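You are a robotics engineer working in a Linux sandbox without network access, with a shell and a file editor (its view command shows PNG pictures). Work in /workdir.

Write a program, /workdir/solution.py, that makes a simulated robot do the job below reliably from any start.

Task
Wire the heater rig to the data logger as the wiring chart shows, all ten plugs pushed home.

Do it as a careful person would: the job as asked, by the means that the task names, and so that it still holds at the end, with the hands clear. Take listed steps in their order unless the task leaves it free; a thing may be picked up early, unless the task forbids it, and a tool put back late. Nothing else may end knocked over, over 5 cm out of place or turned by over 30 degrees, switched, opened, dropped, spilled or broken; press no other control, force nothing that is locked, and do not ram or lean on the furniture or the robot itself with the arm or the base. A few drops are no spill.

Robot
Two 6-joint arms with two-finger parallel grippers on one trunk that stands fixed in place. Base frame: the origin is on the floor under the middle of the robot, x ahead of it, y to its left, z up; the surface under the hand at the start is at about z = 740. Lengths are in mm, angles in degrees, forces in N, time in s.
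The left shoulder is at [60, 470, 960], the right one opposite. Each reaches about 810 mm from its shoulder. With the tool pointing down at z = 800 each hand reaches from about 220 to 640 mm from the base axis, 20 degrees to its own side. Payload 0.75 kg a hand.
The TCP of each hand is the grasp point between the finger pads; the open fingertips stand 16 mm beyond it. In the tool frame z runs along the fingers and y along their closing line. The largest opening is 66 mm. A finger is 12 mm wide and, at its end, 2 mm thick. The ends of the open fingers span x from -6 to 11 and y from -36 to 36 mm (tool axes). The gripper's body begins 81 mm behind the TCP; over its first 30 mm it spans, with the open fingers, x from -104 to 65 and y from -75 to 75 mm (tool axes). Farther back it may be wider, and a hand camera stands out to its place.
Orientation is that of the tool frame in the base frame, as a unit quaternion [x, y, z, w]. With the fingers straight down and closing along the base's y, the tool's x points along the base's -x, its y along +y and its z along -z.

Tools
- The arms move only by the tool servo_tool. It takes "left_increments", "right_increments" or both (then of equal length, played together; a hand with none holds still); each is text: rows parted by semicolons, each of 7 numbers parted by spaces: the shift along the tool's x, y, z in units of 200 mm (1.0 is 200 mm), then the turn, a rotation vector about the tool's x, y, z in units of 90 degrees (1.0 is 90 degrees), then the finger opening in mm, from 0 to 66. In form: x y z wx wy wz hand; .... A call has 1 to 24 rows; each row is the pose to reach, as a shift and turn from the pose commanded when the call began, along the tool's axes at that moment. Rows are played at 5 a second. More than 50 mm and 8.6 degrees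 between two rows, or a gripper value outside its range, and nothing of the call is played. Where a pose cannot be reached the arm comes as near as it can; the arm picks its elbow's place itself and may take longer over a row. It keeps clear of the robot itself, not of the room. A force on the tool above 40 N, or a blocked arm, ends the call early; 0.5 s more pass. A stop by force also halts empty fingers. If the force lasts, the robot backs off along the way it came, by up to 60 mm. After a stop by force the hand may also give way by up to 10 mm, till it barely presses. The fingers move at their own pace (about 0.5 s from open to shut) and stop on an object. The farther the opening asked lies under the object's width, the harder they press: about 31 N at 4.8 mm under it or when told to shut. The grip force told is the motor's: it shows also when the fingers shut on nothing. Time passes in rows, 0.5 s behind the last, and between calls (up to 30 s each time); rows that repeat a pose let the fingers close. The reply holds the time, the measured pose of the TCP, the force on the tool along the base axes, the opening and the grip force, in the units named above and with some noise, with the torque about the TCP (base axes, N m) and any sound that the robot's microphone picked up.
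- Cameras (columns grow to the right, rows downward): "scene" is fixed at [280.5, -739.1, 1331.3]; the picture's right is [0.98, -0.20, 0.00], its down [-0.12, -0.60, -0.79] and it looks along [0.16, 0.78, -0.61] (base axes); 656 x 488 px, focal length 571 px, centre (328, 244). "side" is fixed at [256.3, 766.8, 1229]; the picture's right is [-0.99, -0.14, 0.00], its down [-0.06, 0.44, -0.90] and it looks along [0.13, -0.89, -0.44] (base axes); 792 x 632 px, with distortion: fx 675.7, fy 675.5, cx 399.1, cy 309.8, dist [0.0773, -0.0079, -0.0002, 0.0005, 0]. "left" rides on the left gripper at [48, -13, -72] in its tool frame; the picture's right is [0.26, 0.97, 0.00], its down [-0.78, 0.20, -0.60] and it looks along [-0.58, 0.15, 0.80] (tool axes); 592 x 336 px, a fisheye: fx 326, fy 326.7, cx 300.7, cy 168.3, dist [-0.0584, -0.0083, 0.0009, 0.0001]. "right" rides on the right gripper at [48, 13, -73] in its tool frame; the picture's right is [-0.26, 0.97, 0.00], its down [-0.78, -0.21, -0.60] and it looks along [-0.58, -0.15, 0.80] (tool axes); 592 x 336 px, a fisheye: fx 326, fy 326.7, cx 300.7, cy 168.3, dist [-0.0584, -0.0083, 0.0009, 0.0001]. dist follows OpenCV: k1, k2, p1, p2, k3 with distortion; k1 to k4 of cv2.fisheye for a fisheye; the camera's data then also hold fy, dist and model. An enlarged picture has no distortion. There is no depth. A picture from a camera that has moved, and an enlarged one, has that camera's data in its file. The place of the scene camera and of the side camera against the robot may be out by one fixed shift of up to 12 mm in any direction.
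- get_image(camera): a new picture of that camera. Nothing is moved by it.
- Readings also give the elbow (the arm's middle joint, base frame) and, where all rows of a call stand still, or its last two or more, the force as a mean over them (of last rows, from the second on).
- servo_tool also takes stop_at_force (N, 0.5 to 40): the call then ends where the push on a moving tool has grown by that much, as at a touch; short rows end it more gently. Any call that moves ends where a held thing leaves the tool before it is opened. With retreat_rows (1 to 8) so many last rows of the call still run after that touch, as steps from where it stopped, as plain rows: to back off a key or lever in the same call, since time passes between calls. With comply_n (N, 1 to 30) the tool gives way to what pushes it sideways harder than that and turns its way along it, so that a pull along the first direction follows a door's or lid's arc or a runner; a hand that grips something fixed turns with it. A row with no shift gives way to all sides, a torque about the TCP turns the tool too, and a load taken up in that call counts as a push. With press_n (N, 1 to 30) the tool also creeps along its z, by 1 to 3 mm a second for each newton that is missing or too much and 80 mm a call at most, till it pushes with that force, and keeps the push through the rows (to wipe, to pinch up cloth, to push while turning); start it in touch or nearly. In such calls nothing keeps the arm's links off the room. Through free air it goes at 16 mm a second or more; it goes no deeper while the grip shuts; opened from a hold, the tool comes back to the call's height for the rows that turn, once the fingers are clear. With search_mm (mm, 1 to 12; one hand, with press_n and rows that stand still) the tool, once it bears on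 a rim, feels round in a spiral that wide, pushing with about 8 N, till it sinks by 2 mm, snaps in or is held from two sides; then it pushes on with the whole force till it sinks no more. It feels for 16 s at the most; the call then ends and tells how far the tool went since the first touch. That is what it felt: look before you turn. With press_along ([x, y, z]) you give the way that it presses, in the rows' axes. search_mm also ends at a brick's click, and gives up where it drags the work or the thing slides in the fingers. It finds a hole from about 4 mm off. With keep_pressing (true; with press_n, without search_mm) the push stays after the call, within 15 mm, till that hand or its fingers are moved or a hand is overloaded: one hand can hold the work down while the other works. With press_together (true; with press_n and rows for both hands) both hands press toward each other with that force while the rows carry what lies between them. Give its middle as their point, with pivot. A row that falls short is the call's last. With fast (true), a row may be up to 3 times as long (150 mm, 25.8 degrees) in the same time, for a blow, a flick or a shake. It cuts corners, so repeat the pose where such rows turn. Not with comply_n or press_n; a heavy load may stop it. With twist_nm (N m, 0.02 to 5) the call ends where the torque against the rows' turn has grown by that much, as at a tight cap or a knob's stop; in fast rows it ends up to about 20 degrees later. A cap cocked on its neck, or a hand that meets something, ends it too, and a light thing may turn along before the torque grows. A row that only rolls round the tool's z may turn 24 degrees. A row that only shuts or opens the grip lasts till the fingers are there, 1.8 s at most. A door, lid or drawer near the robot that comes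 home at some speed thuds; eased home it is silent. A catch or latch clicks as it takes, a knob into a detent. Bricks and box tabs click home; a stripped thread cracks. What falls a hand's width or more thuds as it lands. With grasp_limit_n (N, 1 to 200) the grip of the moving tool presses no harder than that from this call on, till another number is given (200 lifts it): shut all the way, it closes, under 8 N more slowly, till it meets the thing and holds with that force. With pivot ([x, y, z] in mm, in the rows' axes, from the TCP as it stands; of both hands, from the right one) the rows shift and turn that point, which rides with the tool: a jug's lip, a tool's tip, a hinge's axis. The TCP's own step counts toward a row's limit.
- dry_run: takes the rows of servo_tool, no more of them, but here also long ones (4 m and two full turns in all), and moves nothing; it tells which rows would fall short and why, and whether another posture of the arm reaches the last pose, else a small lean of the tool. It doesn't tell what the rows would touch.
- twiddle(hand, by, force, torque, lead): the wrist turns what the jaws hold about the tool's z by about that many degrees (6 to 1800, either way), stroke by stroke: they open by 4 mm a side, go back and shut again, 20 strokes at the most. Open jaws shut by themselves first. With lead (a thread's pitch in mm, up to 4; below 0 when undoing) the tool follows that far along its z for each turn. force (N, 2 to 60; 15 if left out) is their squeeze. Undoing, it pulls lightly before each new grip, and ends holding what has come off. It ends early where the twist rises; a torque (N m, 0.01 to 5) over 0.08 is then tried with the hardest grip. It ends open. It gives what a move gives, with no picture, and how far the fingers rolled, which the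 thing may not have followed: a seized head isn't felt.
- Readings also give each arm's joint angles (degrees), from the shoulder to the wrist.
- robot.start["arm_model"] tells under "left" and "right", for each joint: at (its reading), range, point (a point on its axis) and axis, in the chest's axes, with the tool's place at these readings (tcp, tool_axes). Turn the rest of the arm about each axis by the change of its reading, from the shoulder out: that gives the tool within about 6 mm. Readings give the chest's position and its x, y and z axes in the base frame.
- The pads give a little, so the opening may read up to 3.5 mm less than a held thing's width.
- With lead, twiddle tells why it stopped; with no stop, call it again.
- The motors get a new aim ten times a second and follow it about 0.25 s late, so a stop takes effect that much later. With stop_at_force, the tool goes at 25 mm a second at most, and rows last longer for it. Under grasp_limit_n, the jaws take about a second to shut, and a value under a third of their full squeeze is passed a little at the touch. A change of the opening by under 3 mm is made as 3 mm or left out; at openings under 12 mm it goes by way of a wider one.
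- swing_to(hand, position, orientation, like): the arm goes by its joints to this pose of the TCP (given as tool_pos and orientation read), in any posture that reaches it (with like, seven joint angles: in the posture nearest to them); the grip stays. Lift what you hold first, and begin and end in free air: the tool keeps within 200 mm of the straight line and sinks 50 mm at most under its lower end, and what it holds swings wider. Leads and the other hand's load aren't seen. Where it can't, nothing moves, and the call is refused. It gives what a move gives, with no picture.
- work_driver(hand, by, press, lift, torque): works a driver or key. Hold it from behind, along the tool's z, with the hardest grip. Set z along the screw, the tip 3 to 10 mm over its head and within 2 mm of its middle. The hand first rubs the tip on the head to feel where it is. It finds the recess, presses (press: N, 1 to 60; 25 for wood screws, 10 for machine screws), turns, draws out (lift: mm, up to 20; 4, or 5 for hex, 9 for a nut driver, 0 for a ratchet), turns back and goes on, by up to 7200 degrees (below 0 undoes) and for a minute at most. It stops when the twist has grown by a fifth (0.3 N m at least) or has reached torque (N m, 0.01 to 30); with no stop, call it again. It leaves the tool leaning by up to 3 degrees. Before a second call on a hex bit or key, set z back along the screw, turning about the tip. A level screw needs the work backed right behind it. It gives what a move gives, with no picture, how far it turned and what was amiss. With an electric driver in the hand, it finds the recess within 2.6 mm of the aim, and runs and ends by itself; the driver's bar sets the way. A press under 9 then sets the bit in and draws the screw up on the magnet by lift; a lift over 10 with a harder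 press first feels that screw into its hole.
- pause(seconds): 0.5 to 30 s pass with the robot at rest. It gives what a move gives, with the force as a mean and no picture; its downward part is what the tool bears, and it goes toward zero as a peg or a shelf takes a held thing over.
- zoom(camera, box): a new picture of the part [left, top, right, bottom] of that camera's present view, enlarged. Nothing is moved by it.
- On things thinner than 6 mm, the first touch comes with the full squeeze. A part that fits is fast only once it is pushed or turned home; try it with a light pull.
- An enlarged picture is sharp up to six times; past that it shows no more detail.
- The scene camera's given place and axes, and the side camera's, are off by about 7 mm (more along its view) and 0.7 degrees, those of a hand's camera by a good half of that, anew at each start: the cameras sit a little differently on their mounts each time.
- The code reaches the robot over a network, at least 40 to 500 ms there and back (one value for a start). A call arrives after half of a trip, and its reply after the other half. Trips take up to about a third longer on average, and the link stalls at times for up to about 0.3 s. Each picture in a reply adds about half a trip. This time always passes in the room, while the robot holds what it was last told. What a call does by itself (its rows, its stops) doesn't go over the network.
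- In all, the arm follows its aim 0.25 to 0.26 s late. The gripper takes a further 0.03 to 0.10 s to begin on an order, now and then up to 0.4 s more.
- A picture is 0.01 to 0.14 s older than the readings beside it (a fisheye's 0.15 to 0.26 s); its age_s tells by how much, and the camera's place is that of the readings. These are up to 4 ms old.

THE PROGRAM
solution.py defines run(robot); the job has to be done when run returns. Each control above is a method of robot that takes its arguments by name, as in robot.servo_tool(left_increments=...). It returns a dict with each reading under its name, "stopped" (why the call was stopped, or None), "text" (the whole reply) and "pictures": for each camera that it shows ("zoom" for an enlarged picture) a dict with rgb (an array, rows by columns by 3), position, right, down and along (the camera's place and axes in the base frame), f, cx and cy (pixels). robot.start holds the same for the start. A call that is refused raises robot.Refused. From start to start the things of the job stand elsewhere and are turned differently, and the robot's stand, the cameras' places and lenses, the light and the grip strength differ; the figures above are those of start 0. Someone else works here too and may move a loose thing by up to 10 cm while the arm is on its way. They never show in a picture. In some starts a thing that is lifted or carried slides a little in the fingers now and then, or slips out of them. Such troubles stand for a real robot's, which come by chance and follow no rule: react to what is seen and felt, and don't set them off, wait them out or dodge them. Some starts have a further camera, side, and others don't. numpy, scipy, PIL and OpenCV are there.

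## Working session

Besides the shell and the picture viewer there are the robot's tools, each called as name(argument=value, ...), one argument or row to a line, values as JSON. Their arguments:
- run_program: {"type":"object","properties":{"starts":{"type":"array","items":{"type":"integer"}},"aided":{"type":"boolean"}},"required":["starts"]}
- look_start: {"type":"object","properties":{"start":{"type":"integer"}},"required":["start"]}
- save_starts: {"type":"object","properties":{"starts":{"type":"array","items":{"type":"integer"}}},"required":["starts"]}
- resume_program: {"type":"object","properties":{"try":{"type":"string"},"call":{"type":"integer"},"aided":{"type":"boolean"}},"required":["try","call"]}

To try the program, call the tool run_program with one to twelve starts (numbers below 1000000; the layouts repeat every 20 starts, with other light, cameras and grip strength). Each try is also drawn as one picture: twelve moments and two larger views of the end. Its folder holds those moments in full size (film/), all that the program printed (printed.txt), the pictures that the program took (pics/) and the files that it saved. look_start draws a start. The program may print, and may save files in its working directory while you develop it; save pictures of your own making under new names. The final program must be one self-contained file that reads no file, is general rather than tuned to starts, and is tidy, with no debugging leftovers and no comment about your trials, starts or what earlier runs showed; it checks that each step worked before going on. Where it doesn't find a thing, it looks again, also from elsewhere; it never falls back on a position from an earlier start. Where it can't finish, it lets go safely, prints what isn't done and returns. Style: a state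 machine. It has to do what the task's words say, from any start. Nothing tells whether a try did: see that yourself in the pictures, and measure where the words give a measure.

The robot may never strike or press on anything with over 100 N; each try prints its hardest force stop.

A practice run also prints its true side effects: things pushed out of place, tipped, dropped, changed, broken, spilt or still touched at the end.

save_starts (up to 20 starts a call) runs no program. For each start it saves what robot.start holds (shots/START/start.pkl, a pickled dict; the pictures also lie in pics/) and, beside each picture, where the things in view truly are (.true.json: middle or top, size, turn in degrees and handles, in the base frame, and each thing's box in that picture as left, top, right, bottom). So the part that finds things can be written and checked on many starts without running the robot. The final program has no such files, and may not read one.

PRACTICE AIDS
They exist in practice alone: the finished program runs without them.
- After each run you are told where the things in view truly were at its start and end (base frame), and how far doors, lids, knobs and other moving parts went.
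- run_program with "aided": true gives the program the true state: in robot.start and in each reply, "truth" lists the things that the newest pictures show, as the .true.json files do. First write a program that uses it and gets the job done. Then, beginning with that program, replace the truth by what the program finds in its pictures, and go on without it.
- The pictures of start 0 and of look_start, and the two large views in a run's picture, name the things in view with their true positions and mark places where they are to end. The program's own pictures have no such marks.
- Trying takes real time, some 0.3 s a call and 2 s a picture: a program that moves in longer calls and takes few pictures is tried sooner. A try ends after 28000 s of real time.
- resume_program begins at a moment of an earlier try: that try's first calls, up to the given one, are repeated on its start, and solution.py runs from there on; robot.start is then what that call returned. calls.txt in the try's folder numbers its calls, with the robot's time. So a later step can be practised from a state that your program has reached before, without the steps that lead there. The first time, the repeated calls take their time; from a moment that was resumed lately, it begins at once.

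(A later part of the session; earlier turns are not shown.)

```bash
cd /workdir && cat src/k_job.py
```

```text
# ---------------------------------------------------------------- the job

WIRING = (("BASE", "CH 2"), ("FIN", "CH 3"), ("AIR", "CH 1"), ("HEATER", "24 V"), ("FAN", "TACHO"))
LEAD_LENGTH = 500.0
CABLE_LENGTH = 445.0
PUSHES = (9, 16, 21, 25, 29, 33)
SETBACKS_PER_LEAD = 12
TOP_VIEWS = ((90, -30), (60, -25), (90, -15), (30, -15), (0, -5), (-30, 10))
SOCKET_VIEWS = ((0, -5), (-25, 0), (25, 0), (-40, 10))


class End:
    """One plug of a lead, with its socket and the hand that brings it there."""

    def __init__(self, hand, panel, label):
        self.hand, self.panel, self.label = hand, panel, label
        self.index = panel.labels.index(label)
        self.kind = panel.shapes[self.index]
        self.plug = None
        self.in_hand = None
        self.entered = self.home = False
        self.face, self.roll = panel.pose, 0.0
        self.poor_grips, self.troubles = [], 0

    @property
    def held(self):
        return self.in_hand is not None

    @property
    def loose(self):
        return not self.held and not self.entered

    @property
    def socket(self):
        return self.face @ self.panel.socket(self.index)

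    @property
    def seat(self):
        """The plug's pose when it is home."""
        return self.socket @ frame(roll=self.roll)

    def tool_at(self, depth, y=0.0, z=0.0):
        """The tool's pose at which the tips of the pins are so deep in the socket."""
        way = self.face[:3, :3] @ [depth - self.kind.pin_length, y, z]
        return shift(*way) @ self.seat @ inv(self.in_hand)

    def tips(self):
        """Where the tips of the pins are from the mouth of the socket."""
        return apply(inv(self.socket) @ self.hand.pose @ self.in_hand, [self.kind.pin_length, 0, 0])

    def overhangs(self, plug):
        """Whether this plug, once home, would keep the fingers from one that lies on the bench."""
        x, y, _ = apply(inv(self.socket), plug.middle)
        return -78 < x < 10 and abs(y) < 65


class Lead:
    def __init__(self, ends):
        self.ends, self.kind = ends, ends[0].kind
        self.setbacks = 0
        self.span = norm(ends[0].socket[:3, 3] - ends[1].socket[:3, 3])
        self.loop_depth = np.sqrt(2 * (CABLE_LENGTH / np.pi) ** 2 - (self.span / 2) ** 2)

    def __str__(self):
        return " to ".join(end.label for end in self.ends)

    @property
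    def done(self):
        return all(end.home for end in self.ends)

    @property
    def open(self):
        return not self.done and self.setbacks < SETBACKS_PER_LEAD

    def other(self, end):
        return self.ends[1 - self.ends.index(end)]

    def crowds(self, plug):
        """How near the loop that this lead will make comes to a plug on the bench, from 0 to 1."""
        a, b = (apply(end.socket, [-44, 0, 0])[:2] for end in self.ends)
        turn = np.linspace(0, np.pi, 40)[:, None]
        loop = (a + b) / 2 + (b - a) / 2 * np.cos(turn) - [self.loop_depth, 0] * np.sin(turn)
        return np.exp(-(norm(loop - plug.middle[:2]).min() / 40) ** 2)


class Job:
    """The state machine. Each state is a method that does one step and returns the next state."""

    def __init__(self, robot):
        self.robot = robot
        self.hands = [Hand(robot, "left"), Hand(robot, "right")]
        self.panels = {}
        self.leads, self.lead, self.end = [], None, None
        self.loose = {hand: [] for hand in self.hands}
        self.setbacks = 0
        self.inspections = 0

    def run(self):
        state = self.calibrate
        while state:
            try:
                state = state()
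            except (Trouble, self.robot.Refused) as trouble:
                print(f"{state.__name__}: {trouble}")
                self.setbacks += 1
                state = None if state == self.finish else self.recover

    @property
    def ends(self):
        return [end for lead in self.leads for end in lead.ends]

    @property
    def middle(self):
        """The point between the fronts of the two boxes."""
        return np.mean([panel.pose[:3, 3] for panel in self.panels.values()], 0)

    # ------------------------------------------------------------ states

    def calibrate(self):
        """Finds both boxes, and how the cameras and joints really stand."""
        play({hand: hand.route(shift(z=max(0, 960 - hand.pose[2, 3])) @ hand.pose, 26) for hand in self.hands})
        play({hand: hand.route(rest_pose(hand), 26) for hand in self.hands})
        for hand in self.hands:
            self.calibrate_camera(hand)
        self.find_panels()
        views = [view for hand in self.hands for view in self.view_panels(hand)]
        if calibrate_arms(self.hands, list(self.panels.values()), views) > 1.5:
            raise Trouble("the views of the boxes do not agree")
        for view in sorted(views, key=lambda view: norm(view.sockets - view.eye).mean()):
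            view.learn_lettering()
        self.leads = [Lead([End(hand, panel, next(label for label in pair if label in panel.labels))
                            for hand, panel in self.panels.items()]) for pair in WIRING]
        return self.survey

    def survey(self):
        """Finds the plugs of the leads that are still to be connected."""
        self.lead = None
        if not any(lead.open for lead in self.leads):
            return self.inspect
        for hand in self.hands:
            self.loose[hand] = self.search(hand, SHAPES, self.loose[hand])
        for hand in self.hands:
            self.withdraw(hand)
        return self.choose

    def choose(self):
        """Takes the lead that will be least in the way of the others; first has plugs moved from under its sockets."""
        options = [(*self.harm(lead, end, plug), lead, end, plug)
                   for lead in self.leads if lead.open for end in lead.ends
                   if self.loose_like(lead.other(end)) for plug in self.loose_like(end)]
        if not options:
            raise Trouble("no whole lead was found")
        _, under, self.lead, self.end, plug = min(options, key=lambda option: option[0])
        if under and self.lead.setbacks < 3:
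            self.move_aside(under[0])
            return self.survey
        print(f"connecting {self.lead}")
        self.lead.ends.sort(key=lambda end: end is not self.end)
        self.claim(self.end, plug)
        return self.fetch

    def proceed(self):
        """Decides on the next step for the lead in hand."""
        if self.lead.setbacks >= SETBACKS_PER_LEAD:
            return self.give_up
        for self.end in self.lead.ends:
            if self.end.loose:
                return self.fetch if self.end.plug else self.pair
            if not self.end.held and not self.end.home:
                return self.check
        return self.survey if self.lead.done else self.carry

    def fetch(self):
        """Picks a plug up; one that cannot be gripped well or has its K down is first moved or turned over."""
        end = self.end
        picture = self.look_again(end)
        busy = clutter(picture, end.plug)
        roll = self.roll_needed(end, picture)
        grip = self.choose_grip(end.hand, end.plug, busy, end, roll)
        spot = None if grip.firm else self.free_spot(end.hand, end.plug, grip, busy, roll)
        self.approach(end.hand, end.plug, grip)
        end.poor_grips.append(grip)
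        self.take(end.hand, end.plug, grip)
        self.lift(end.hand, end.plug, grip, busy)
        if grip.firm:
            end.in_hand, end.troubles = grip.held(end.plug), 0
            self.locate_held(end, self.look_at_held(end), 2.0)
        else:
            self.set_down(end.hand, end.plug, grip, spot)
            self.lead.setbacks += 0.5
        end.poor_grips.pop()
        return self.proceed

    def pair(self):
        """Finds the other end of the lead in hand; among several of one kind, by which one follows a tug."""
        end, first = self.end, self.lead.other(self.end)
        before = self.search_like(end)
        for _ in range(6):
            if len(before) == 1 == self.count_loose(end.hand, end.kind):
                self.claim(end, before[0])
                return self.proceed
            if not first.held:
                raise Trouble("the lead is not in hand")
            grip = first.hand.pose
            away = unit((grip[:3, 3] - np.mean([plug.middle for plug in before], 0)) * [1, 1, 0])
            self.go(first.hand, shift(*35 * away) @ grip, first, 8.0)
            after = self.search_like(end)
            moves = sorted(((norm((new.middle - old.middle)[:2]), (new.middle - old.middle) @ away, new)
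                            for old, new in matched(before, after)), key=lambda item: -item[0])
            print("moves", [(round(m[0]), round(m[1]), round(norm(m[2].middle - first.hand.pose[:3, 3]))) for m in moves])
            distance, followed, plug = moves[0]
            taut = abs(norm(plug.middle - first.hand.pose[:3, 3]) - LEAD_LENGTH) < 45
            if taut and 12 < followed <= distance < 50 and all(other[0] < 0.45 * followed for other in moves[1:]):
                self.claim(end, plug)
                self.go(first.hand, shift(*-25 * away) @ first.hand.pose, first, 8.0)
                return self.proceed
            before = after
        raise Trouble("no plug followed the tug")

    def carry(self):
        """Brings the held plugs in front of their sockets, both at once so that the cable stays slack."""
        held = [end for end in self.lead.ends if end.held]
        for self.end in held:
            if not self.can_plug_in(self.end):
                return self.regrip
        lifts = {end.hand: shift(0, -12 * end.hand.side, 22 - end.tips()[2]) @ end.hand.pose
                 for end in held if end.tips()[2] < 10}
        if lifts:
            play({hand: hand.route(pose, 12.0) for hand, pose in lifts.items()})
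        self.end, waiting = held[0], np.clip(390 - self.lead.span, 25, 110)
        follow_ways({end.hand: plan_way(end.hand, end.tool_at(-42, waiting * end.hand.side * (end is not self.end), 22),
                                        self.blocks(), apply(end.in_hand, end.kind.outline), 16.0) for end in held})
        return self.insert

    def insert(self):
        """Steers the pins into the socket by sight, until a light push shows that they have entered."""
        end = self.end
        move(end.hand, end.tool_at(-30, 0, 6), 8.0)
        self.sight(end)
        for y, z in ((0, 0), (0, 0), (0, 1.2), (0, -1.2), (1.2, 0), (-1.2, 0)):
            for depth in (-14, -7, -2.5):
                if not self.can_plug_in(end):
                    return self.regrip
                move(end.hand, end.tool_at(depth, y, z), 8.0 if depth < -10 else 4.0)
                self.sight(end)
            if norm(end.tips()[1:] - [y, z]) < 2.2:
                move(end.hand, end.tool_at(1.5, y, z), 2.0, in_touch=True)
                self.press(end, PUSHES[0])
                if end.tips()[0] > 3 and norm(end.tips()[1:]) < 2:
                    return self.push
            self.back_off(end)
        raise Trouble(f"the plug did not enter {end.label}")

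    def push(self):
        """Pushes ever harder until the plug snaps home, then lets go."""
        end, snaps = self.end, self.end.hand.snaps
        end.entered = True
        for force in PUSHES[1:]:
            self.press(end, force)
            if end.hand.snaps > snaps or end.tips()[0] > end.kind.pin_length:
                break
        play({end.hand: [end.hand.joints]}, in_touch=True, least_rows=4)
        end.home = end.hand.snaps > snaps and end.tips()[0] > end.kind.pin_length - 4
        print(f"{end.label}: pushed with {force} N, {'snapped home' if end.home else 'no snap heard'}")
        self.let_go(end)
        return self.proceed

    def check(self):
        """Looks whether a plug that has entered its socket is home; if it is only part way in, takes it again."""
        end = self.end
        self.judge_seat(end)
        if end.home or not end.entered:
            self.withdraw(end.hand)
            return self.proceed
        self.lead.setbacks += 2
        grip = Grip(20, 25, angles(end.plug.pose)[2], 4.5, 0, True)
        self.approach(end.hand, end.plug, grip)
        self.take(end.hand, end.plug, grip)
        end.in_hand, end.roll = grip.held(end.plug), grip.lean
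        self.sight(end)
        return self.push

    def regrip(self):
        """Lays down a plug that sits badly in the fingers, to take it anew."""
        self.lead.setbacks += 1
        self.put_back(self.end)
        return self.proceed

    def inspect(self):
        """Looks at every plugged socket once more; a plug that is not home is taken up again."""
        self.inspections += 1
        for hand in self.hands:
            for end in sorted(self.ends, key=lambda end: end.index):
                if end.hand is hand and end.home:
                    self.judge_seat(end)
            self.withdraw(hand)
        self.lead = next((lead for lead in self.leads if lead.open), None)
        return self.proceed if self.lead and self.inspections < 5 else self.finish

    def recover(self):
        """After a setback: finds out what the hands still hold, gets clear, and goes on if there is hope."""
        reply = self.robot.pause(seconds=0.8)
        for hand in self.hands:
            hand.note(reply)
        if self.setbacks > 40:
            return self.finish
        for end in self.ends:
            if end.held and end.hand.gap < end.plug.shape.width - 4:
                end.plug.pose, end.in_hand = end.hand.pose @ end.in_hand, None
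            elif end.held and end.entered:
                self.let_go(end)
            elif end.held and end.tips()[0] > -20 and norm(end.tips()[1:]) < 20:
                self.back_off(end)
        for hand in self.hands:
            if not any(end.held and end.hand is hand for end in self.ends):
                self.withdraw(hand)
        if not self.leads:
            return self.calibrate if self.setbacks < 4 else self.finish
        if not self.lead:
            return self.survey
        self.lead.setbacks += 1
        self.end.troubles += 1
        if self.end.held and self.end.troubles > 1:
            return self.regrip
        return self.proceed if any(end.plug for end in self.lead.ends) else self.survey

    def give_up(self):
        """Leaves a lead that has had too many setbacks, and turns to the others."""
        for end in self.lead.ends:
            if end.held:
                self.put_back(end)
        return self.survey

    def finish(self):
        """Leaves the hands empty and clear, and tells what is not done."""
        undone = [str(lead) for lead in self.leads if not lead.done] if self.leads else ["all the leads"]
        print("not connected: " + ", ".join(undone) if undone else "all ten plugs are home")
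        for end in self.ends:
            if end.held:
                self.put_back(end)
        for hand in self.hands:
            self.withdraw(hand)
        return None

    # ------------------------------------------------------------ getting about
< truncated lines 348-525 >
...                 key=lambda way: abs(np.cos(np.radians(way[0] * end.hand.side - angles(plug.pose)[0]))))
        for view in self.views_of(end.hand, plug.middle, 220, 130, ways):
            plug.pose = best_fit(view, plug.shape, nearby(plug.pose, 4), 2, (3, 2, 1), (3, 3, 3, 3, 3, 3))[0]
            seen = np.sign(apply(inv(plug.pose), view.eye)[1])
            return seen if plug.shows_mark(view, 90 * seen) else -seen
        return 1

    def judge_seat(self, end):
        """Looks steeply down on an end's socket and notes whether its plug is in it, and whether it is home."""
        self.end, shape, point = end, end.plug.shape, apply(end.socket, [-12, 0, 0])
        rolls = (0,) if end.kind is THERMOCOUPLE else (end.roll, end.roll / 2, 0, -20, 20, 40, -40)
        guesses = [end.socket @ frame([-out, y, 0], pitch=pitch, roll=roll) for out in np.arange(-2, 11, 1.5)
                   for y in (-2, 0, 2) for pitch in (0, -8) for roll in rolls]
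        end.entered = end.home = False
        for picture in self.views_of(end.hand, point, 195, 120, SOCKET_VIEWS):
            pose, share = best_fit(picture, shape, guesses, 3, (3, 2, 1), (3, 2, 1.5, 1 + len(rolls), 1.5, 1))
            gap = gap_to_face(picture, shape, pose)
            print(end.label, "gap", gap and round(gap, 1), round(share, 2), apply(inv(end.socket), pose[:3, 3]), angles(pose))
            if share > 0.5 and gap is not None:
                end.plug.pose, end.entered, end.home = pose, True, gap < 1.5
                return

    # ------------------------------------------------------------ handling plugs

    def harm(self, lead, end, plug):
        """How much it would hinder the rest to begin this lead with this plug, and the plugs under its sockets."""
        mate = min(self.loose_like(lead.other(end)), key=lambda other: abs(norm(other.middle - plug.middle) - LEAD_LENGTH))
        rest = [other for hand in self.hands for other in self.loose[hand] if other not in (plug, mate)]
        under = [other for other in rest if any(each.overhangs(other) for each in lead.ends)]
        room = self.middle[0] - (plug.middle[0] + mate.middle[0]) / 2
        deeper = lead.loop_depth - min(other.loop_depth for other in self.leads if other.open and other.kind is lead.kind)
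        outward = abs(plug.middle[1] - self.middle[1]) - abs(mate.middle[1] - self.middle[1])
        crowding = sum(lead.crowds(other) for other in rest)
        return 2.5 * len(under) + 0.5 * crowding + room / 70 + deeper / 50 + 0.1 * np.sign(outward), under

    def choose_roll(self, end, in_hand):
        """The least roll about its axis with which the hand can push a plug home that it holds so, or None."""
        for roll in (0,) if end.kind is THERMOCOUPLE else (0, 10, 18, 26, 34):
            tool = end.socket @ frame(roll=-roll * end.hand.side) @ inv(in_hand)
            room = clearance(self.blocks(), apply(tool, hand_points(end.kind.width + 9)))
            if room > 2 and end.hand.reach(tool, bend=40) is not None:
                return -roll * end.hand.side
        return None

    def can_plug_in(self, end):
        """Whether the plug sits in the fingers so that it can be pushed home; sets the roll for that."""
        roll = self.choose_roll(end, end.in_hand)
        end.roll = end.roll if roll is None else roll
        return roll is not None

    def choose_grip(self, hand, plug, busy, end=None, roll=0):
        """The best grip that the hand can reach; a firm one only if it also serves to plug that end in."""
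        neighbours = [Block.around(other.pose, other.shape) for other in self.loose[hand]
                      if 12 < norm(other.middle - plug.middle) < 120]
        obstacles, options = self.obstacles(hand), []
        for grip in GRIPS:
            cost = grip.cost(plug, busy) if (grip.can_roll(plug, roll) if roll else end or not grip.firm) else None
            if cost is not None:
                options.append((cost + sum(map(grip.resembles, end.poor_grips if end else [])), grip))
        best, rolls = (np.inf, None), {}
        for cost, grip in sorted(options, key=lambda option: option[0]):
            if cost >= best[0]:
                break
            tool = grip.place(plug)[0]
            points = apply(tool, hand_points(grip.opening(plug)))
            room = clearance(obstacles, points)
            cost += 0.25 * max(0.0, 5 - room) + 0.7 * np.clip(2.5 - clearance(neighbours, points), 0, 6)
            if room < (2.0 if grip.firm else 0.0) or cost >= best[0] or hand.reach(tool, bend=25) is None:
                continue
            if grip.firm and (grip.along, grip.tilt) not in rolls:
                rolls[grip.along, grip.tilt] = self.choose_roll(end, grip.held(plug))
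            if not grip.firm or rolls[grip.along, grip.tilt] is not None:
                best = cost, grip
        if best[1] is None:
            raise Trouble(f"the {plug.kind.name} plug lies where the fingers cannot get at it")
        print(f"grip {best[0]:.1f} {list(vars(best[1]).values())} roll {roll}", plug.middle, angles(plug.pose))
        return best[1]

    def approach(self, hand, plug, grip):
        """Brings the open fingers just above a plug, and checks its place from there."""
        hand.opening = grip.opening(plug)
        self.go(hand, grip.above(plug, 45))
        move(hand, grip.above(plug, 21), 8.0)
        for _ in range(3):
            pose, share = best_fit(hand.look(plug.middle, 100), plug.shape, nearby(plug.pose, 6), 3, (3, 2, 1),
                                   (3, 3, 3, 4, 4, 3))
            print("near", round(share, 2), untwist(inv(plug.pose) @ pose))
            if share < 0.45:
                raise Trouble(f"the {plug.kind.name} plug is not where it was")
            plug.pose = pose
            if norm(difference(grip.above(plug, 21), hand.pose)[:2]) < 3:
                return
            move(hand, grip.above(plug, 20), 5.0)

    def take(self, hand, plug, grip):
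        """Comes down over a plug and grips it."""
        move(hand, grip.above(plug, 10), 5.0)
        move(hand, grip.above(plug, 0), 4.0, in_touch=True)
        sunk = difference(grip.above(plug, 0), hand.pose)[2]
        if abs(sunk) > 1.2 and sunk > -4:
            move(hand, shift(z=sunk) @ grip.above(plug, 0), 4.0, in_touch=True)
        print('down', round(sunk, 1), difference(grip.above(plug, 0), hand.pose)[:3], hand.force)
        set_opening(hand, 0)
        if not -3.5 - grip.by_boot < hand.gap - grip.width(plug) < 0.8 + 2 * (not grip.firm):
            raise Trouble(f"the fingers closed to {hand.gap:.1f} mm on the {plug.kind.name} plug")

    def lift(self, hand, plug, grip, busy):
        """Lifts a gripped plug; it is first drawn out from under a cable that lies across it."""
        ahead = np.arange(-grip.along + 6, plug.kind.pin_length, 2.0)
        if all(busy(apply(plug.pose, [(x, side * (plug.shape.width / 2 + 3), 3) for x in ahead])).max() > 0.6
               for side in (1, -1)):
            back = grip.along + plug.kind.pin_length + 4
            move(hand, shift(*4 * UP - back * unit(plug.pose[:3, 0] * [1, 1, 0])) @ hand.pose, 6.0)
        self.back_out(hand, 24.0, 6.0)

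    def free_spot(self, hand, plug, grip, busy, roll=0):
        """A pose nearby in which to lay a plug down, rolled over if asked, in easy reach and clear of the sockets."""
        anchors = [end.hand.pose[:3, 3] if end.held else end.seat[:3, 3]
                   for end in (self.lead.ends if self.lead else []) if not end.loose]
        yaw, roll = angles(plug.pose)[0], roll * (72 if plug.shape is plug.kind else 42)
        height = TABLE_Z - apply(frame(roll=roll), plug.shape.corners)[:, 2].min()
        spread = [(x, y, -4) for x in np.arange(-36, 12, 4) for y in np.arange(-24, 25, 4)]
        options = []
        for x, y in itertools.product(np.arange(-130, 41, 10), np.arange(-60, 101, 10) * hand.side):
            spot = Lying(plug.kind, plug.shape, frame([*plug.pose[:2, 3] + (x, y), TABLE_Z + 6.5], yaw))
            slack = min((LEAD_LENGTH - 15 - norm(spot.middle - anchor) for anchor in anchors), default=50)
            on_bench = spot.middle[0] > min(plug.middle[0], self.middle[0] - 190)
            if on_bench and (roll or np.hypot(x, y) > 25) and not any(end.overhangs(spot) for end in self.ends):
                cost = 6 * busy(apply(spot.pose, spread)).mean() + np.hypot(x, y) / 150 + max(0, -slack) / 10
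                options.append((cost, spot))
        for _, spot in sorted(options, key=lambda option: option[0]):
            pose = frame([*spot.pose[:2, 3], height + 2], yaw, roll=roll)
            tools = pose @ inv(grip.held(plug)), GRIPS[0].place(spot)[0]
            if all(clearance(self.obstacles(hand), apply(tool, hand_points(36))) > 4
                   and hand.reach(tool, bend=35) is not None for tool in tools):
                return pose
        raise Trouble(f"there is no free spot for the {plug.kind.name} plug")

    def set_down(self, hand, plug, grip, spot):
        """Lays down a plug that was taken only to be moved."""
        opening = grip.opening(plug) + 2
        tool = above_bench(spot @ inv(grip.held(plug)), opening, 0.5)
        self.go(hand, shift(z=20) @ tool, step=10.0)
        move(hand, tool, 5.0, in_touch=True)
        set_opening(hand, opening)
        self.back_out(hand, 30.0, 6.0)
        self.back_out(hand, 60.0, 20.0)
        plug.pose = spot

    def move_aside(self, plug):
        """Moves a plug of another lead from under the sockets."""
        hand = next(hand for hand in self.hands if plug in self.loose[hand])
        self.lead.setbacks += 1
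        picture = self.look_down(hand, plug.middle, 270, 230)
        for seen in self.plugs_in(picture, [plug.kind]) if picture else []:
            if norm(seen.middle - plug.middle) < 20:
                plug.pose, plug.shape = seen.pose, seen.shape
                busy = clutter(picture, plug)
                grip = self.choose_grip(hand, plug, busy)
                spot = self.free_spot(hand, plug, grip, busy)
                self.approach(hand, plug, grip)
                self.take(hand, plug, grip)
                self.lift(hand, plug, grip, busy)
                return self.set_down(hand, plug, grip, spot)

    def put_back(self, end):
        """Lays the held plug on the bench, clear of the boxes."""
        if end.entered:
            return self.let_go(end)
        pose = end.hand.pose @ end.in_hand
        spot = frame([min(pose[0, 3], end.face[0, 3] - 85), pose[1, 3], TABLE_Z + 11], angles(pose)[0])
        tool = above_bench(spot @ inv(end.in_hand), 36, 4.0)
        self.go(end.hand, shift(z=35) @ tool, end, 12.0)
        move(end.hand, tool, 6.0, in_touch=True)
        self.let_go(end)

    def let_go(self, end):
        end.plug.pose, end.in_hand = end.hand.pose @ end.in_hand, None
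        set_opening(end.hand, end.plug.shape.width + 8)
        self.withdraw(end.hand)

    def back_off(self, end):
        """Draws the held plug straight back from its socket."""
        move(end.hand, shift(*-8 * end.face[:3, 0]) @ end.hand.pose, 2.0, in_touch=True)
        move(end.hand, end.tool_at(-24), 5.0)

    def look_at_held(self, end):
        return end.hand.look(apply(end.hand.pose @ end.in_hand, [0, 0, 5]), 105)

    def locate_held(self, end, picture, doubt):
        """Measures where the plug sits in the fingers, searching more widely if it has slid."""
        tool, plug = end.hand.pose, end.plug
        if end.hand.gap < plug.shape.width - 4:
            raise Trouble(f"the plug for {end.label} is no longer in the fingers")
        expected = tool @ lined_up(end.in_hand, plug.shape)
        either_way = doubt > 1 and plug.kind is not THERMOCOUPLE
        fits = [(*shape.fit(picture, tool @ end.in_hand, (1 + doubt, 1.5, 1), hidden=picture.hidden, prior=expected,
                            spread=(doubt, 0.5, doubt, 1, 1 + 2 * doubt, 1)), shape)
                for shape in ((plug.kind, plug.kind.sideways) if either_way else (plug.shape,))]
        pose, share, shape = max(fits, key=lambda fit: fit[1] + 0.05 * (fit[2] is plug.kind))
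        if either_way: print("shapes", [round(f[1], 2) for f in fits], end.hand.gap)
        if share < 0.6:
            guesses = [expected @ frame([x - 20, 0, z], pitch=pitch) @ shift(20)
                       for x in range(-14, 15, 2) for z in range(-8, 9, 2) for pitch in range(-36, 37, 6)]
            wide = best_fit(picture, shape, guesses, 6, (3, 2, 1), (3, 0.5, 3, 1, 8, 1))
            print("wide", round(share, 2), round(wide[1], 2))
            pose, share = max((pose, share), wide, key=lambda fit: fit[1])
        if share < 0.45:
            raise Trouble(f"the plug for {end.label} is not seen in the fingers")
        slid = untwist(inv(tool @ end.in_hand) @ pose)
        if np.abs(slid).max() > 2: print("slid", slid)
        end.in_hand, plug.shape = inv(tool) @ pose, shape
        end.share = share

    def sight(self, end):
        """Measures the held plug and the face of the box in one picture."""
        picture = self.look_at_held(end)
        self.locate_held(end, picture, 0.7)
        bodies = [apply(end.hand.pose @ end.in_hand, end.plug.shape.outline)]
        bodies += [apply(other.seat, other.kind.outline) for other in self.ends if other.entered and other is not end]
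        face, count = end.panel.track(picture, end.face, 3, cover(picture, bodies), (2, 3, 3, 0.5, 0.5, 0.5))
        if count > 18:
            end.face = face
        print(end.label, end.tips(), round(end.share, 2), count, end.hand.force)

    def press(self, end, force):
        """Pushes the plug along its axis with this force, and looks how far it has gone."""
        hand = end.hand
        goal = end.tool_at(min(end.tips()[0] + 2, end.kind.pin_length))
        try:
            move(hand, goal, 2.0, hold=3, push=force * end.face[:3, 0], in_touch=True,
                 least_rows=2 if hand.strain.any() else 4)
        except Trouble as trouble:
            if "blocked" not in str(trouble):
                raise
        self.sight(end)


def rest_pose(hand):
    return hand_pose([330, 330 * hand.side, 980], 30 * hand.side, 0)


def above_bench(tool, opening, margin):
    """A tool's pose, raised if need be so that the open gripper stays so far above the bench."""
    return shift(z=max(0.0, TABLE_Z + margin - apply(tool, hand_points(opening))[:, 2].min())) @ tool


def nearby(pose, reach):
    """Poses shifted by up to so many millimetres from this one."""
    steps = np.arange(-reach, reach + 1, 2)
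    return [pose @ shift(x, y) for x in steps for y in steps]


def matched(before, after):
    """Pairs the plugs of two looks so that they have moved as little as possible."""
    distances = np.array([[norm((old.middle - new.middle)[:2]) for new in after] for old in before])
    return [(before[i], after[j]) for i, j in zip(*linear_sum_assignment(np.sqrt(distances + 3)))]


def run(robot):
    Job(robot).run()
```

```bash
cd /workdir && sed -n 345,530p src/k_job.py
```

```text
        return None

    # ------------------------------------------------------------ getting about

    def blocks(self):
        """The boxes and the plugs in them."""
        blocks = [Block(panel.pose, *corners) for panel in self.panels.values() for corners in panel.blocks]
        return blocks + [Block.around(end.seat, end.kind) for end in self.ends if end.entered and end is not self.end]

    def obstacles(self, hand):
        """The fixed things and the other hand."""
        other = self.hands[1 - self.hands.index(hand)].pose
        return self.blocks() + [Block(other, (-115, -90, -260), (80, 90, -60)), Block(other, (-25, -65, -60), (25, 65, 20))]

    def go(self, hand, goal, end=None, step=26.0):
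        """Takes a hand, and the plug that it holds, to a pose by a clear way."""
        load = apply(end.in_hand, end.kind.outline) if end else ()
        follow_ways({hand: plan_way(hand, goal, self.obstacles(hand), load, step)})

    def withdraw(self, hand):
        """Lifts an empty hand out of the work and rests it at its own side."""
        if hand.pose[2, 3] < 830:
            if hand.opening == 0:
                set_opening(hand, max(hand.gap + 8, 14))
            self.back_out(hand, 30.0, 6.0)
            self.back_out(hand, 60.0, 20.0)
        hand.opening = FULL_OPENING
        self.go(hand, rest_pose(hand))

    def back_out(self, hand, distance, step):
        """Raises the hand within the plane of its pads, and away from the boxes once it is above the plugs."""
        pose = hand.pose
        up = unit(UP - pose[:3, 1] * pose[2, 1])
        move(hand, shift(*distance * up - [0.4 * distance * (distance > 40), 0, 0]) @ pose, step)

    # ------------------------------------------------------------ calibrating

    def calibrate_camera(self, hand):
        for x, y, tilt in ((380, 330, -20), (330, 200, -25), (330, 330, -35), (300, 100, -20)):
            move(hand, hand_pose([x, y * hand.side, 930], 0, tilt), hold=2)
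            if calibrate_mount(hand):
                return move(hand, rest_pose(hand))
        raise Trouble(f"the {hand.name} camera does not show the fingers clearly")

    def find_panels(self):
        """Finds each box by the colours of its sockets, and gives it to the hand on its side."""
        sightings = {panel: [] for panel in make_panels()}
        for x, y, tilt in ((350, 140, 15), (300, 60, 10), (330, 260, 20)):
            for hand in self.hands:
                move(hand, hand_pose([x, y * hand.side - 25, 920], 0, tilt), hold=2)
                picture = hand.look()
                for panel, found in sightings.items():
                    found.append(panel.find(picture, picture.hidden))
                move(hand, rest_pose(hand))
            pairs = [pair for pair in itertools.product(*sightings.values())
                     if min(share for _, share in pair) > 0.55 and abs(pair[0][0][1, 3] - pair[1][0][1, 3]) > 200]
            if pairs:
                for panel, (pose, _) in zip(sightings, max(pairs, key=lambda pair: pair[0][1] + pair[1][1])):
                    panel.pose = frame(pose[:3, 3], angles(pose)[0])
                self.panels = dict(zip(self.hands, sorted(sightings, key=lambda panel: -panel.pose[1, 3])))
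                return
        raise Trouble("the boxes were not found")

    def view_panels(self, hand):
        """Views of the hand's own box from several sides, and one of the other box."""
        own = self.panels[hand]
        other = next(panel for panel in self.panels.values() if panel is not own)
        views = []
        for panel, distance, yaw, tilt in ((own, 280, 0, -5), (own, 270, 25, 15), (own, 250, 0, 22),
                                           (own, 300, -35, 10), (other, 350, -50, 25)):
            goal = view_pose(hand, panel.pose[:3, 3], distance, yaw * hand.side, tilt)
            if hand.reach(goal) is None:
                continue
            move(hand, goal, hold=2)
            picture = hand.look(panel.pose[:3, 3], 260)
            pose, share = panel.find(picture, picture.hidden)
            if share > 0.5 and norm(pose[:3, 3] - panel.pose[:3, 3]) < 60:
                pose = panel.track(picture, pose, 1, picture.hidden, (20, 20, 20, 10, 10, 10))[0]
                views.append(PanelView(hand, panel, picture, pose))
        move(hand, rest_pose(hand))
        if len(views) < 3:
            raise Trouble(f"the {own.name} was not seen from enough sides")
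        return views

    # ------------------------------------------------------------ looking for plugs

    def views_of(self, hand, point, distance, field, ways):
        """Pictures of a point, one from each of the ways (yaw and tilt) that the hand can take."""
        for yaw, tilt in ways:
            goal = view_pose(hand, point, distance, yaw * hand.side, tilt)
            room = clearance(self.obstacles(hand), apply(goal, hand_points(FULL_OPENING)))
            if room > 15 and hand.reach(goal, bend=20) is not None:
                hand.opening = FULL_OPENING
                self.go(hand, goal)
                yield hand.look(point, field)

    def look_down(self, hand, point, distance, field, turn=0):
        """A picture from as straight above a point as the hand gets, or from a later one of its ways."""
        return next(self.views_of(hand, point, distance, field, TOP_VIEWS[turn:] + TOP_VIEWS[:turn]), None)

    def plugs_in(self, picture, kinds):
        """The loose plugs that a picture shows."""
        patches = [apply(end.socket, [(0, y, z) for y in (-15, 15) for z in (-10, 10)]) for end in self.ends]
        taken = [apply(end.seat, end.kind.corners) for end in self.ends if end.entered]
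        picture.hidden = cover(picture, patches + taken, 2)
        return [plug for kind in kinds for plug in find_plugs(picture, kind)
                if plug.middle[0] < self.middle[0] + 85 and clearance(self.blocks(), plug.middle[None]) > 3]

    def count_loose(self, hand, kind):
        return sum(end.hand is hand and end.kind is kind and end.loose for end in self.ends)

    def loose_like(self, end):
        """The known plugs of this end's kind on its side that no end has claimed."""
        return [plug for plug in self.loose[end.hand] if plug.kind is end.kind]

    def search(self, hand, kinds, hints):
        """Looks over the hand's side of the bench until its loose plugs of these kinds are found, or all is seen."""
        x, y, _ = self.middle
        places = [(x - back, y + hand.side * out, 360, 0) for back in (75, 190) for out in (220, 370)]
        places += [(x - back, y + hand.side * out, 300, turn) for back, turn in ((60, 0), (180, 0), (120, 3), (0, 3))
                   for out in (80, 200, 320, 440)]
        counts = {kind: self.count_loose(hand, kind) for kind in kinds}
        hints = [hint.middle[:2] for hint in hints if counts.get(hint.kind)]
        found = []

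        def missing():
            return [kind for kind, count in counts.items() if sum(plug.kind is kind for plug in found) < count]

        while missing() and (hints or places):
            if hints:
                near = [hint for hint in hints if (np.abs(hint - hints[0]) < (130, 190)).all()]
                place = (*(np.min(near, 0) + np.max(near, 0)) / 2, 340, 0)
                hints = [hint for hint in hints[1:] if (np.abs(hint - place[:2]) > (50, 100)).any()]
            else:
                place = places.pop(0)
            picture = self.look_down(hand, np.array([*place[:2], TABLE_Z]), place[2], 1.05 * place[2], place[3])
            if picture:
                seen = [plug for plug in self.plugs_in(picture, missing())
                        if hand.side * (plug.middle[1] - y + 200 * plug.pose[1, 0]) > -20]
                found = [plug for kind in counts for plug in merged(p for p in found + seen if p.kind is kind)]
        return [plug for kind, count in counts.items() for plug in [p for p in found if p.kind is kind][:count]]

    def search_like(self, end):
        """Finds anew the loose plugs of this end's kind on its side."""
        known = self.loose_like(end)
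        found = self.search(end.hand, [end.kind], [end.plug] * bool(end.plug) + known)
        if not found:
            raise Trouble(f"no {end.kind.name} plug was found")
        self.loose[end.hand] = [plug for plug in self.loose[end.hand] if plug not in known] + found
        return found

    def claim(self, end, plug):
        end.plug, end.poor_grips = plug, []
        self.loose[end.hand].remove(plug)

    def look_again(self, end):
        """A near view of an end's plug; if that is not where it was, it is searched for."""
        for turn in (0, 0, 1, 3):
            picture = self.look_down(end.hand, np.array([*end.plug.middle[:2], TABLE_Z + 7]), 270, 230, turn)
            others = self.loose_like(end)
            for plug in self.plugs_in(picture, [end.kind]) if picture else []:
                away = norm((plug.middle - end.plug.middle)[:2])
                if away < 40 and all(norm(plug.middle - other.middle) > away for other in others):
                    end.plug = plug
                    return picture
            pairs = matched(others + [end.plug], self.search_like(end))
            for old, new in pairs:
                if old is end.plug and len(pairs) > len(others):
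                    self.loose[end.hand].remove(new)
                    end.plug = new
        raise Trouble(f"the plug for {end.label} was not found")

    def roll_needed(self, end, picture):
        """The way (1 or -1) in which a plug has to be rolled to bring its K up, or 0."""
        plug = end.plug
        if end.kind is not THERMOCOUPLE or plug.shape is plug.kind and plug.shows_mark(picture):
            return 0
        if plug.shape is plug.kind:
            return 1 if len(end.poor_grips) % 2 else -1
        ways = sorted(((yaw, 10) for yaw in range(-60, 91, 30)),
                      key=lambda way: abs(np.cos(np.radians(way[0] * end.hand.side - angles(plug.pose)[0]))))
        for view in self.views_of(end.hand, plug.middle, 220, 130, ways):
            plug.pose = best_fit(view, plug.shape, nearby(plug.pose, 4), 2, (3, 2, 1), (3, 3, 3, 3, 3, 3))[0]
            seen = np.sign(apply(inv(plug.pose), view.eye)[1])
            return seen if plug.shows_mark(view, 90 * seen) else -seen
        return 1
```

```bash
cd /workdir && cat src/a_geom.py src/b_edges.py src/c_plug.py
```

```text
import functools
import itertools

import cv2
import numpy as np
from scipy.optimize import least_squares, linear_sum_assignment
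from scipy.spatial import ConvexHull
from scipy.spatial.transform import Rotation


# ---------------------------------------------------------------- geometry

def frame(pos=(0, 0, 0), yaw=0.0, pitch=0.0, roll=0.0):
    """A 4 x 4 pose from a position and yaw, pitch and roll in degrees."""
    T = np.eye(4)
    T[:3, :3] = Rotation.from_euler("ZYX", [yaw, pitch, roll], degrees=True).as_matrix()
    T[:3, 3] = pos
    return T


def shift(x=0.0, y=0.0, z=0.0):
    T = np.eye(4)
    T[:3, 3] = x, y, z
    return T


def twist(v):
    """A pose from a shift (mm) and a rotation vector (degrees)."""
    T = np.eye(4)
    T[:3, :3] = cv2.Rodrigues(np.radians(np.asarray(v[3:6], float)))[0]
    T[:3, 3] = v[:3]
    return T


def untwist(T):
    return np.r_[T[:3, 3], Rotation.from_matrix(T[:3, :3]).as_rotvec(degrees=True)]


def inv(T):
    U = np.eye(4)
    U[:3, :3] = T[:3, :3].T
    U[:3, 3] = -T[:3, :3].T @ T[:3, 3]
    return U


def apply(T, points):
    return np.asarray(points, float) @ T[:3, :3].T + T[:3, 3]


def angles(T):
    """Yaw, pitch and roll of a pose, in degrees."""
    return Rotation.from_matrix(T[:3, :3]).as_euler("ZYX", degrees=True)


def wrap(angle):
    return (angle + 180.0) % 360.0 - 180.0


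def norm(v):
    return np.linalg.norm(v, axis=-1)


def unit(v):
    return v / np.maximum(norm(v), 1e-9)[..., None]


# ---------------------------------------------------------------- pictures

YELLOW, RED, BLUE, DARK = range(4)


def colour_cues(rgb):
    """How yellow, red, blue and dark each pixel is; the first three ignore shading."""
    r, g, b = np.moveaxis(np.log(rgb + 20.0), -1, 0)
    return np.stack([np.clip(np.minimum(r, g + 0.15) - b, -0.2, 0.45), np.clip(r - np.maximum(g, b), -0.1, 0.55),
                     np.clip(b - np.maximum(g, r), 0.1, 0.65), -(r + g + b) / 3], -1)


class Picture:
    """A picture with its camera model; pose takes camera axes to the base frame."""

    def __init__(self, data):
        self.rgb = np.asarray(data["rgb"], np.float32)
        self.height, self.width = self.rgb.shape[:2]
        self.pose = np.eye(4)
        axes = np.array([data["right"], data["down"], data["along"]], float).T
        self.pose[:3, :3] = Rotation.from_matrix(axes).as_matrix()
        self.pose[:3, 3] = data["position"]
        self.focal = np.array([data["f"], data.get("fy", data["f"])], float)
        self.centre = np.array([data["cx"], data["cy"]], float) - 0.5
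        self.model = data.get("model")
        self.dist = np.asarray(data.get("dist", np.zeros(5)), float)
        self.cues = colour_cues(cv2.GaussianBlur(self.rgb, (0, 0), 0.8))

    def levels(self):
        """From what value of its cue on a pixel has a plug's colour; blue is judged against the bluish bench."""
        blue = self.cues[::4, ::4, BLUE]
        bench = blue[(blue > 0.105) & (blue < 0.34)]
        return {YELLOW: 0.3, RED: 0.35, BLUE: 0.18 + (np.median(bench) if bench.size > 0.1 * blue.size else 0.2)}

    @property
    def eye(self):
        return self.pose[:3, 3]

    def project(self, points):
        v = (np.asarray(points, float) - self.eye) @ self.pose[:3, :3]
        k = self.dist
        if self.model == "fisheye":
            r = np.maximum(norm(v[..., :2]), 1e-9)
            t = np.minimum(np.arctan2(r, v[..., 2]), 1.6)
            s = t * t
            xy = v[..., :2] * (t * (1 + s * (k[0] + s * (k[1] + s * (k[2] + s * k[3])))) / r)[..., None]
        else:
            xy = v[..., :2] / np.maximum(v[..., 2:], 1e-3)
            s = np.minimum((xy ** 2).sum(-1), 1.5)
            xy = xy * (1 + s * (k[0] + s * k[1]))[..., None]
        return xy * self.focal + self.centre

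    def rays(self, pixels):
        xy = (np.asarray(pixels, float) - self.centre) / self.focal
        r = np.maximum(norm(xy), 1e-9)
        k, t = self.dist, r
        for _ in range(8):
            s = t * t
            t = r / (1 + s * (k[0] + s * k[1]))
        if self.model != "fisheye":
            t = np.arctan(t)
        v = np.concatenate([xy * (np.sin(t) / r)[..., None], np.cos(t)[..., None]], -1)
        return v @ self.pose[:3, :3].T

    def on_plane(self, pixels, point, normal):
        rays = self.rays(pixels)
        return self.eye + rays * (((point - self.eye) @ normal) / (rays @ normal))[..., None]

    def inside(self, pixels, margin=2):
        u, v = pixels[..., 0], pixels[..., 1]
        return (u > margin) & (v > margin) & (u < self.width - 1 - margin) & (v < self.height - 1 - margin)


def sample(image, pixels):
    """The image's values at a two-dimensional array of pixel positions."""
    pixels = pixels.astype(np.float32)
    return cv2.remap(image, pixels[..., 0], pixels[..., 1], cv2.INTER_LINEAR, borderMode=cv2.BORDER_REPLICATE)


# ---------------------------------------------------------------- fitting a model's edges to a picture

class Edges:
    """Points on a model's edges. The cue is higher on the side that inward points to (either side if it is 0)."""

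    def __init__(self, points=(), tangents=(), inward=(), cue=0):
        self.points = np.reshape(points, (-1, 3))
        self.tangents = np.broadcast_to(np.reshape(tangents, (-1, 3)), self.points.shape)
        self.inward = np.broadcast_to(np.reshape(inward, (-1, 3)), self.points.shape)
        self.cue = np.broadcast_to(cue, len(self.points))

    @staticmethod
    def line(a, b, inward, cue, step=1.0, margin=0.4):
        a, b = np.asarray(a, float), np.asarray(b, float)
        length = norm(b - a)
        along = np.linspace(margin, length - margin, max(2, int(length / step)))
        return Edges(a + along[:, None] * unit(b - a), unit(b - a), inward, cue)

    @staticmethod
    def ring(centre, radius, cue, count=12):
        """A circle about the x axis whose inside has more of the cue."""
        turn = np.linspace(0, 2 * np.pi, count, endpoint=False)
        out = np.c_[0 * turn, np.cos(turn), np.sin(turn)]
        return Edges(centre + radius * out, np.cross([1, 0, 0], out), -out, cue)

    @staticmethod
    def join(parts):
        fields = ("points", "tangents", "inward", "cue")
        return Edges(*(np.concatenate([getattr(part, name) for part in parts]) for name in fields))

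    def __getitem__(self, keep):
        return Edges(self.points[keep], self.tangents[keep], self.inward[keep], self.cue[keep])

    def __len__(self):
        return len(self.points)


class Sighting:
    """Where the edges of a model, taken to be at some pose, are found in a picture."""

    def __init__(self, picture, pose, edges, reach_mm, hidden=None):
        pixels = picture.project(apply(pose, edges.points))
        keep = picture.inside(pixels, 4)
        if hidden is not None:
            keep[keep] = ~hidden[np.rint(pixels[keep, 1]).astype(int), np.rint(pixels[keep, 0]).astype(int)]
        edges, pixels = edges[keep], pixels[keep]
        self.picture, self.expected = picture, len(edges)
        self.edges, self.pixels, self.normals = edges, pixels, pixels
        self.scale = picture.focal[0] / norm(pose[:3, 3] - picture.eye)
        if not len(edges):
            return
        along = unit(picture.project(apply(pose, edges.points + 0.1 * edges.tangents)) - pixels)
        normals = along[:, ::-1] * [1, -1]
        side = ((picture.project(apply(pose, edges.points + 0.1 * edges.inward)) - pixels) * normals).sum(1)
        normals = normals * np.where(side > 0, -1, 1)[:, None]
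        reach = max(2.0, reach_mm * self.scale)
        offsets = np.arange(-np.ceil(reach) - 2, np.ceil(reach) + 2.1, 0.5)

        def profile(image, middle, steps):
            line = middle[:, None] + steps[None, :, None] * normals[:, None]
            return sum(sample(image, line + k * along[:, None]) for k in (-1.5, 0, 1.5)) / 3

        rows = np.arange(len(edges))
        cue = profile(picture.cues, pixels, offsets)[rows, :, edges.cue]
        drop = cue[:, :-6] - cue[:, 6:]
        unsigned = norm(edges.inward) == 0
        drop[unsigned] = np.abs(drop[unsigned])
        least = np.where(unsigned, 0.03, 0.07)[:, None]
        peak = (drop[:, 1:-1] >= drop[:, :-2]) & (drop[:, 1:-1] > drop[:, 2:]) & (drop[:, 1:-1] > least)
        offsets = offsets[4:-4]
        score = peak * np.sqrt(np.clip(drop[:, 1:-1], 0, 0.6)) * np.exp(-0.5 * (offsets / reach) ** 2)
        pixels = pixels + offsets[score.argmax(1)][:, None] * normals
        colours = profile(picture.rgb, pixels, np.arange(-2.5, 2.6, 0.5))
        step = colours[:, :2].mean(1) - colours[:, -2:].mean(1)
        share = ((colours - colours[:, -2:].mean(1, keepdims=True)) * step[:, None]).sum(2)
        share = np.clip(share / np.maximum((step ** 2).sum(1), 1e-6)[:, None], 0, 1)
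        pixels = pixels + ((share.mean(1) - 0.5) * 5.5)[:, None] * normals
        found = score.max(1) > 0
        self.edges, self.pixels, self.normals = edges[found], pixels[found], normals[found]

    def misfit(self, pose):
        """How far each point lies from its edge, in pixels."""
        return ((self.picture.project(apply(pose, self.edges.points)) - self.pixels) * self.normals).sum(1)

    def agreeing(self, pose):
        return int((np.abs(self.misfit(pose)) < max(0.7, 0.12 * self.scale)).sum())


def fit_pose(picture, start, edges_of, reaches, prior=None, spread=(20, 20, 20, 10, 10, 10), hidden=None):
    """Fits a pose by ever shorter searches for its edges; gives it with the share and count of points that agree."""
    pose, prior = start, start if prior is None else prior
    spread = np.asarray(spread, float)
    for reach in reaches:
        seen = Sighting(picture, pose, edges_of(pose), reach, hidden)
        if len(seen.edges) < 8:
            return pose, 0.0, 0
        noise = max(0.4, 0.05 * seen.scale, 0.25 * reach * seen.scale)
        for _ in range(4):
            misfit = seen.misfit(pose)
            slope = np.array([seen.misfit(pose @ twist(0.01 * e)) - misfit for e in np.eye(6)]).T / 0.01
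            weight = 0.25 / (noise ** 2 + misfit ** 2) * (np.abs(misfit) < 4 * noise)
            matrix = slope.T @ (slope * weight[:, None]) + np.diag(spread ** -2)
            pull = slope.T @ (misfit * weight) + untwist(inv(prior) @ pose) / spread ** 2
            pose = pose @ twist(-np.linalg.solve(matrix, pull))
    count = seen.agreeing(pose)
    return pose, count / seen.expected, count


def fill_hull(mask, pixels):
    hull = cv2.convexHull(np.clip(np.rint(pixels), -1e4, 1e4).astype(np.int32))
    cv2.fillConvexPoly(mask, hull, 1)


def cover(picture, bodies, margin=4):
    """The pixels that are hidden already or by these convex bodies, each given by its corners."""
    mask = np.zeros((picture.height, picture.width), np.uint8)
    for corners in bodies:
        if ((corners - picture.eye) @ picture.pose[:3, 2]).min() > 10:
            fill_hull(mask, picture.project(corners))
    return picture.hidden | (cv2.dilate(mask, disc(margin)) > 0)


def disc(radius):
    return cv2.getStructuringElement(cv2.MORPH_ELLIPSE, (2 * radius + 1,) * 2)


def in_view(picture, points):
    """Whether each point lies within the picture and is not hidden."""
    pixels = picture.project(points)
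    return picture.inside(pixels) & (sample(picture.hidden.astype(np.uint8), pixels[None])[0] == 0)


# ---------------------------------------------------------------- the plugs

class PlugShape:
    """A plug: a chamfered block behind x = 0 with pins along x, z to the side of the K, and a black boot behind."""

    def __init__(self, name, cue, length, width, height, chamfer, pin_length, pins, boot):
        self.name, self.cue, self.pins, self.pin_length = name, cue, pins, pin_length
        self.length, self.width, self.height, self.chamfer, self.boot = length, width, height, chamfer, boot
        half = np.array([length, width, height]) / 2
        self.middle = np.array([-length / 2, 0, 0])
        self.corners = self.middle + np.array([np.array(signs) * (half - chamfer * (1 - axis))
                                               for signs in itertools.product((-1, 1), repeat=3)
                                               for axis in np.eye(3)])
        planes = np.unique(np.round(ConvexHull(self.corners).equations, 5), axis=0)
        on_plane = np.abs(self.corners @ planes[:, :3].T + planes[:, 3]) < 1e-2
        self.sides = [(self.corners[i], self.corners[j], planes[on_plane[i] & on_plane[j]])
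                      for i, j in itertools.combinations(range(len(self.corners)), 2)
                      if (on_plane[i] & on_plane[j]).sum() == 2]
        self.boot_points = np.concatenate([Edges.ring(np.array([-length, 0, 0]), boot[0], DARK).points,
                                           Edges.ring(np.array([-length - boot[2], 0, 0]), boot[1], DARK).points])

    def sideways(self):
        """The same plug when it lies on its side."""
        return PlugShape(self.name, self.cue, self.length, self.height, self.width, self.chamfer,
                         self.pin_length, ((0, self.pins[0][1]),), self.boot)

    def outline(self):
        """Points that enclose the body, the boot and the pins."""
        tips = [(self.pin_length, y + dy * radius, dz * radius)
                for y, radius in self.pins for dy in (-1, 1) for dz in (-1, 1)]
        return np.concatenate([self.corners, self.boot_points, tips])

    def edges(self, eye, creases):
        """The edges seen from this point of the plug's frame: the outline, the boot and, if asked, the creases."""
        parts = []
        for a, b, planes in self.sides:
            facing = planes[:, :3] @ unit(eye - (a + b) / 2)
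            if facing.max() > 0 > facing.min():
                parts.append(Edges.line(a, b, self.middle - (a + b) / 2, self.cue, 0.7))
            if creases and norm(b - a) > 5 and (facing.min() > 0.2 or facing.max() > 0 and a[0] + b[0] > -5):
                parts.append(Edges.line(a, b, np.zeros(3), DARK, 1.0, 0.8))
        body = Edges.join(parts)
        body = body[~self.behind_boot(eye, body.points)]
        wide, narrow, length = self.boot
        if eye[0] > -self.length:
            return body
        across = unit(np.cross([1, 0, 0], eye))
        foot = Edges.ring(np.array([-self.length, 0, 0]), wide, DARK, 24)
        parts = [body, foot[foot.inward @ unit(eye * [0, 1, 1]) < -0.1]]
        for side in (across, -across):
            parts.append(Edges.line([-self.length, 0, 0] + wide * side,
                                    [-self.length - length, 0, 0] + narrow * side, -side, DARK, 1.0, 1.0))
        return Edges.join(parts)

    def behind_boot(self, eye, points):
        reach = np.linspace(0, 25, 26)[None, :, None]
        path = points[:, None] + reach * unit(eye - points)[:, None]
        back = -self.length - path[..., 0]
        radius = np.interp(back, [0, self.boot[2]], self.boot[:2]) + 0.5
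        return ((back > 0) & (norm(path[..., 1:]) < radius)).any(1)

    def fit(self, picture, start, reaches=(3, 2, 1), **options):
        """The plug's pose from its outline, then sharpened by its creases."""
        def edges_of(creases):
            return lambda pose: self.edges(apply(inv(pose), picture.eye), creases)

        options.setdefault("prior", start)
        pose, share, count = fit_pose(picture, start, edges_of(False), reaches + (0.6,), **options)
        if share > 0.3:
            pose = fit_pose(picture, pose, edges_of(True), (0.5, 0.3, 0.3), **options)[0]
            seen = Sighting(picture, pose, edges_of(False)(pose), 0.4, options.get("hidden"))
            share = seen.agreeing(pose) / max(seen.expected, 1)
        return pose, share


THERMOCOUPLE = PlugShape("yellow", YELLOW, 34, 25, 13, 1.5, 13, ((5.55, 2.0), (-5.55, 2.4)), (4.05, 2.75, 10))
HEATER = PlugShape("red", RED, 34, 14, 13, 2.0, 10, ((0, 2.75),), (4.05, 2.75, 10))
FAN = PlugShape("blue", BLUE, 34, 14, 13, 2.0, 14, ((0, 1.75),), (4.05, 2.75, 10))
SHAPES = (THERMOCOUPLE, HEATER, FAN)
```

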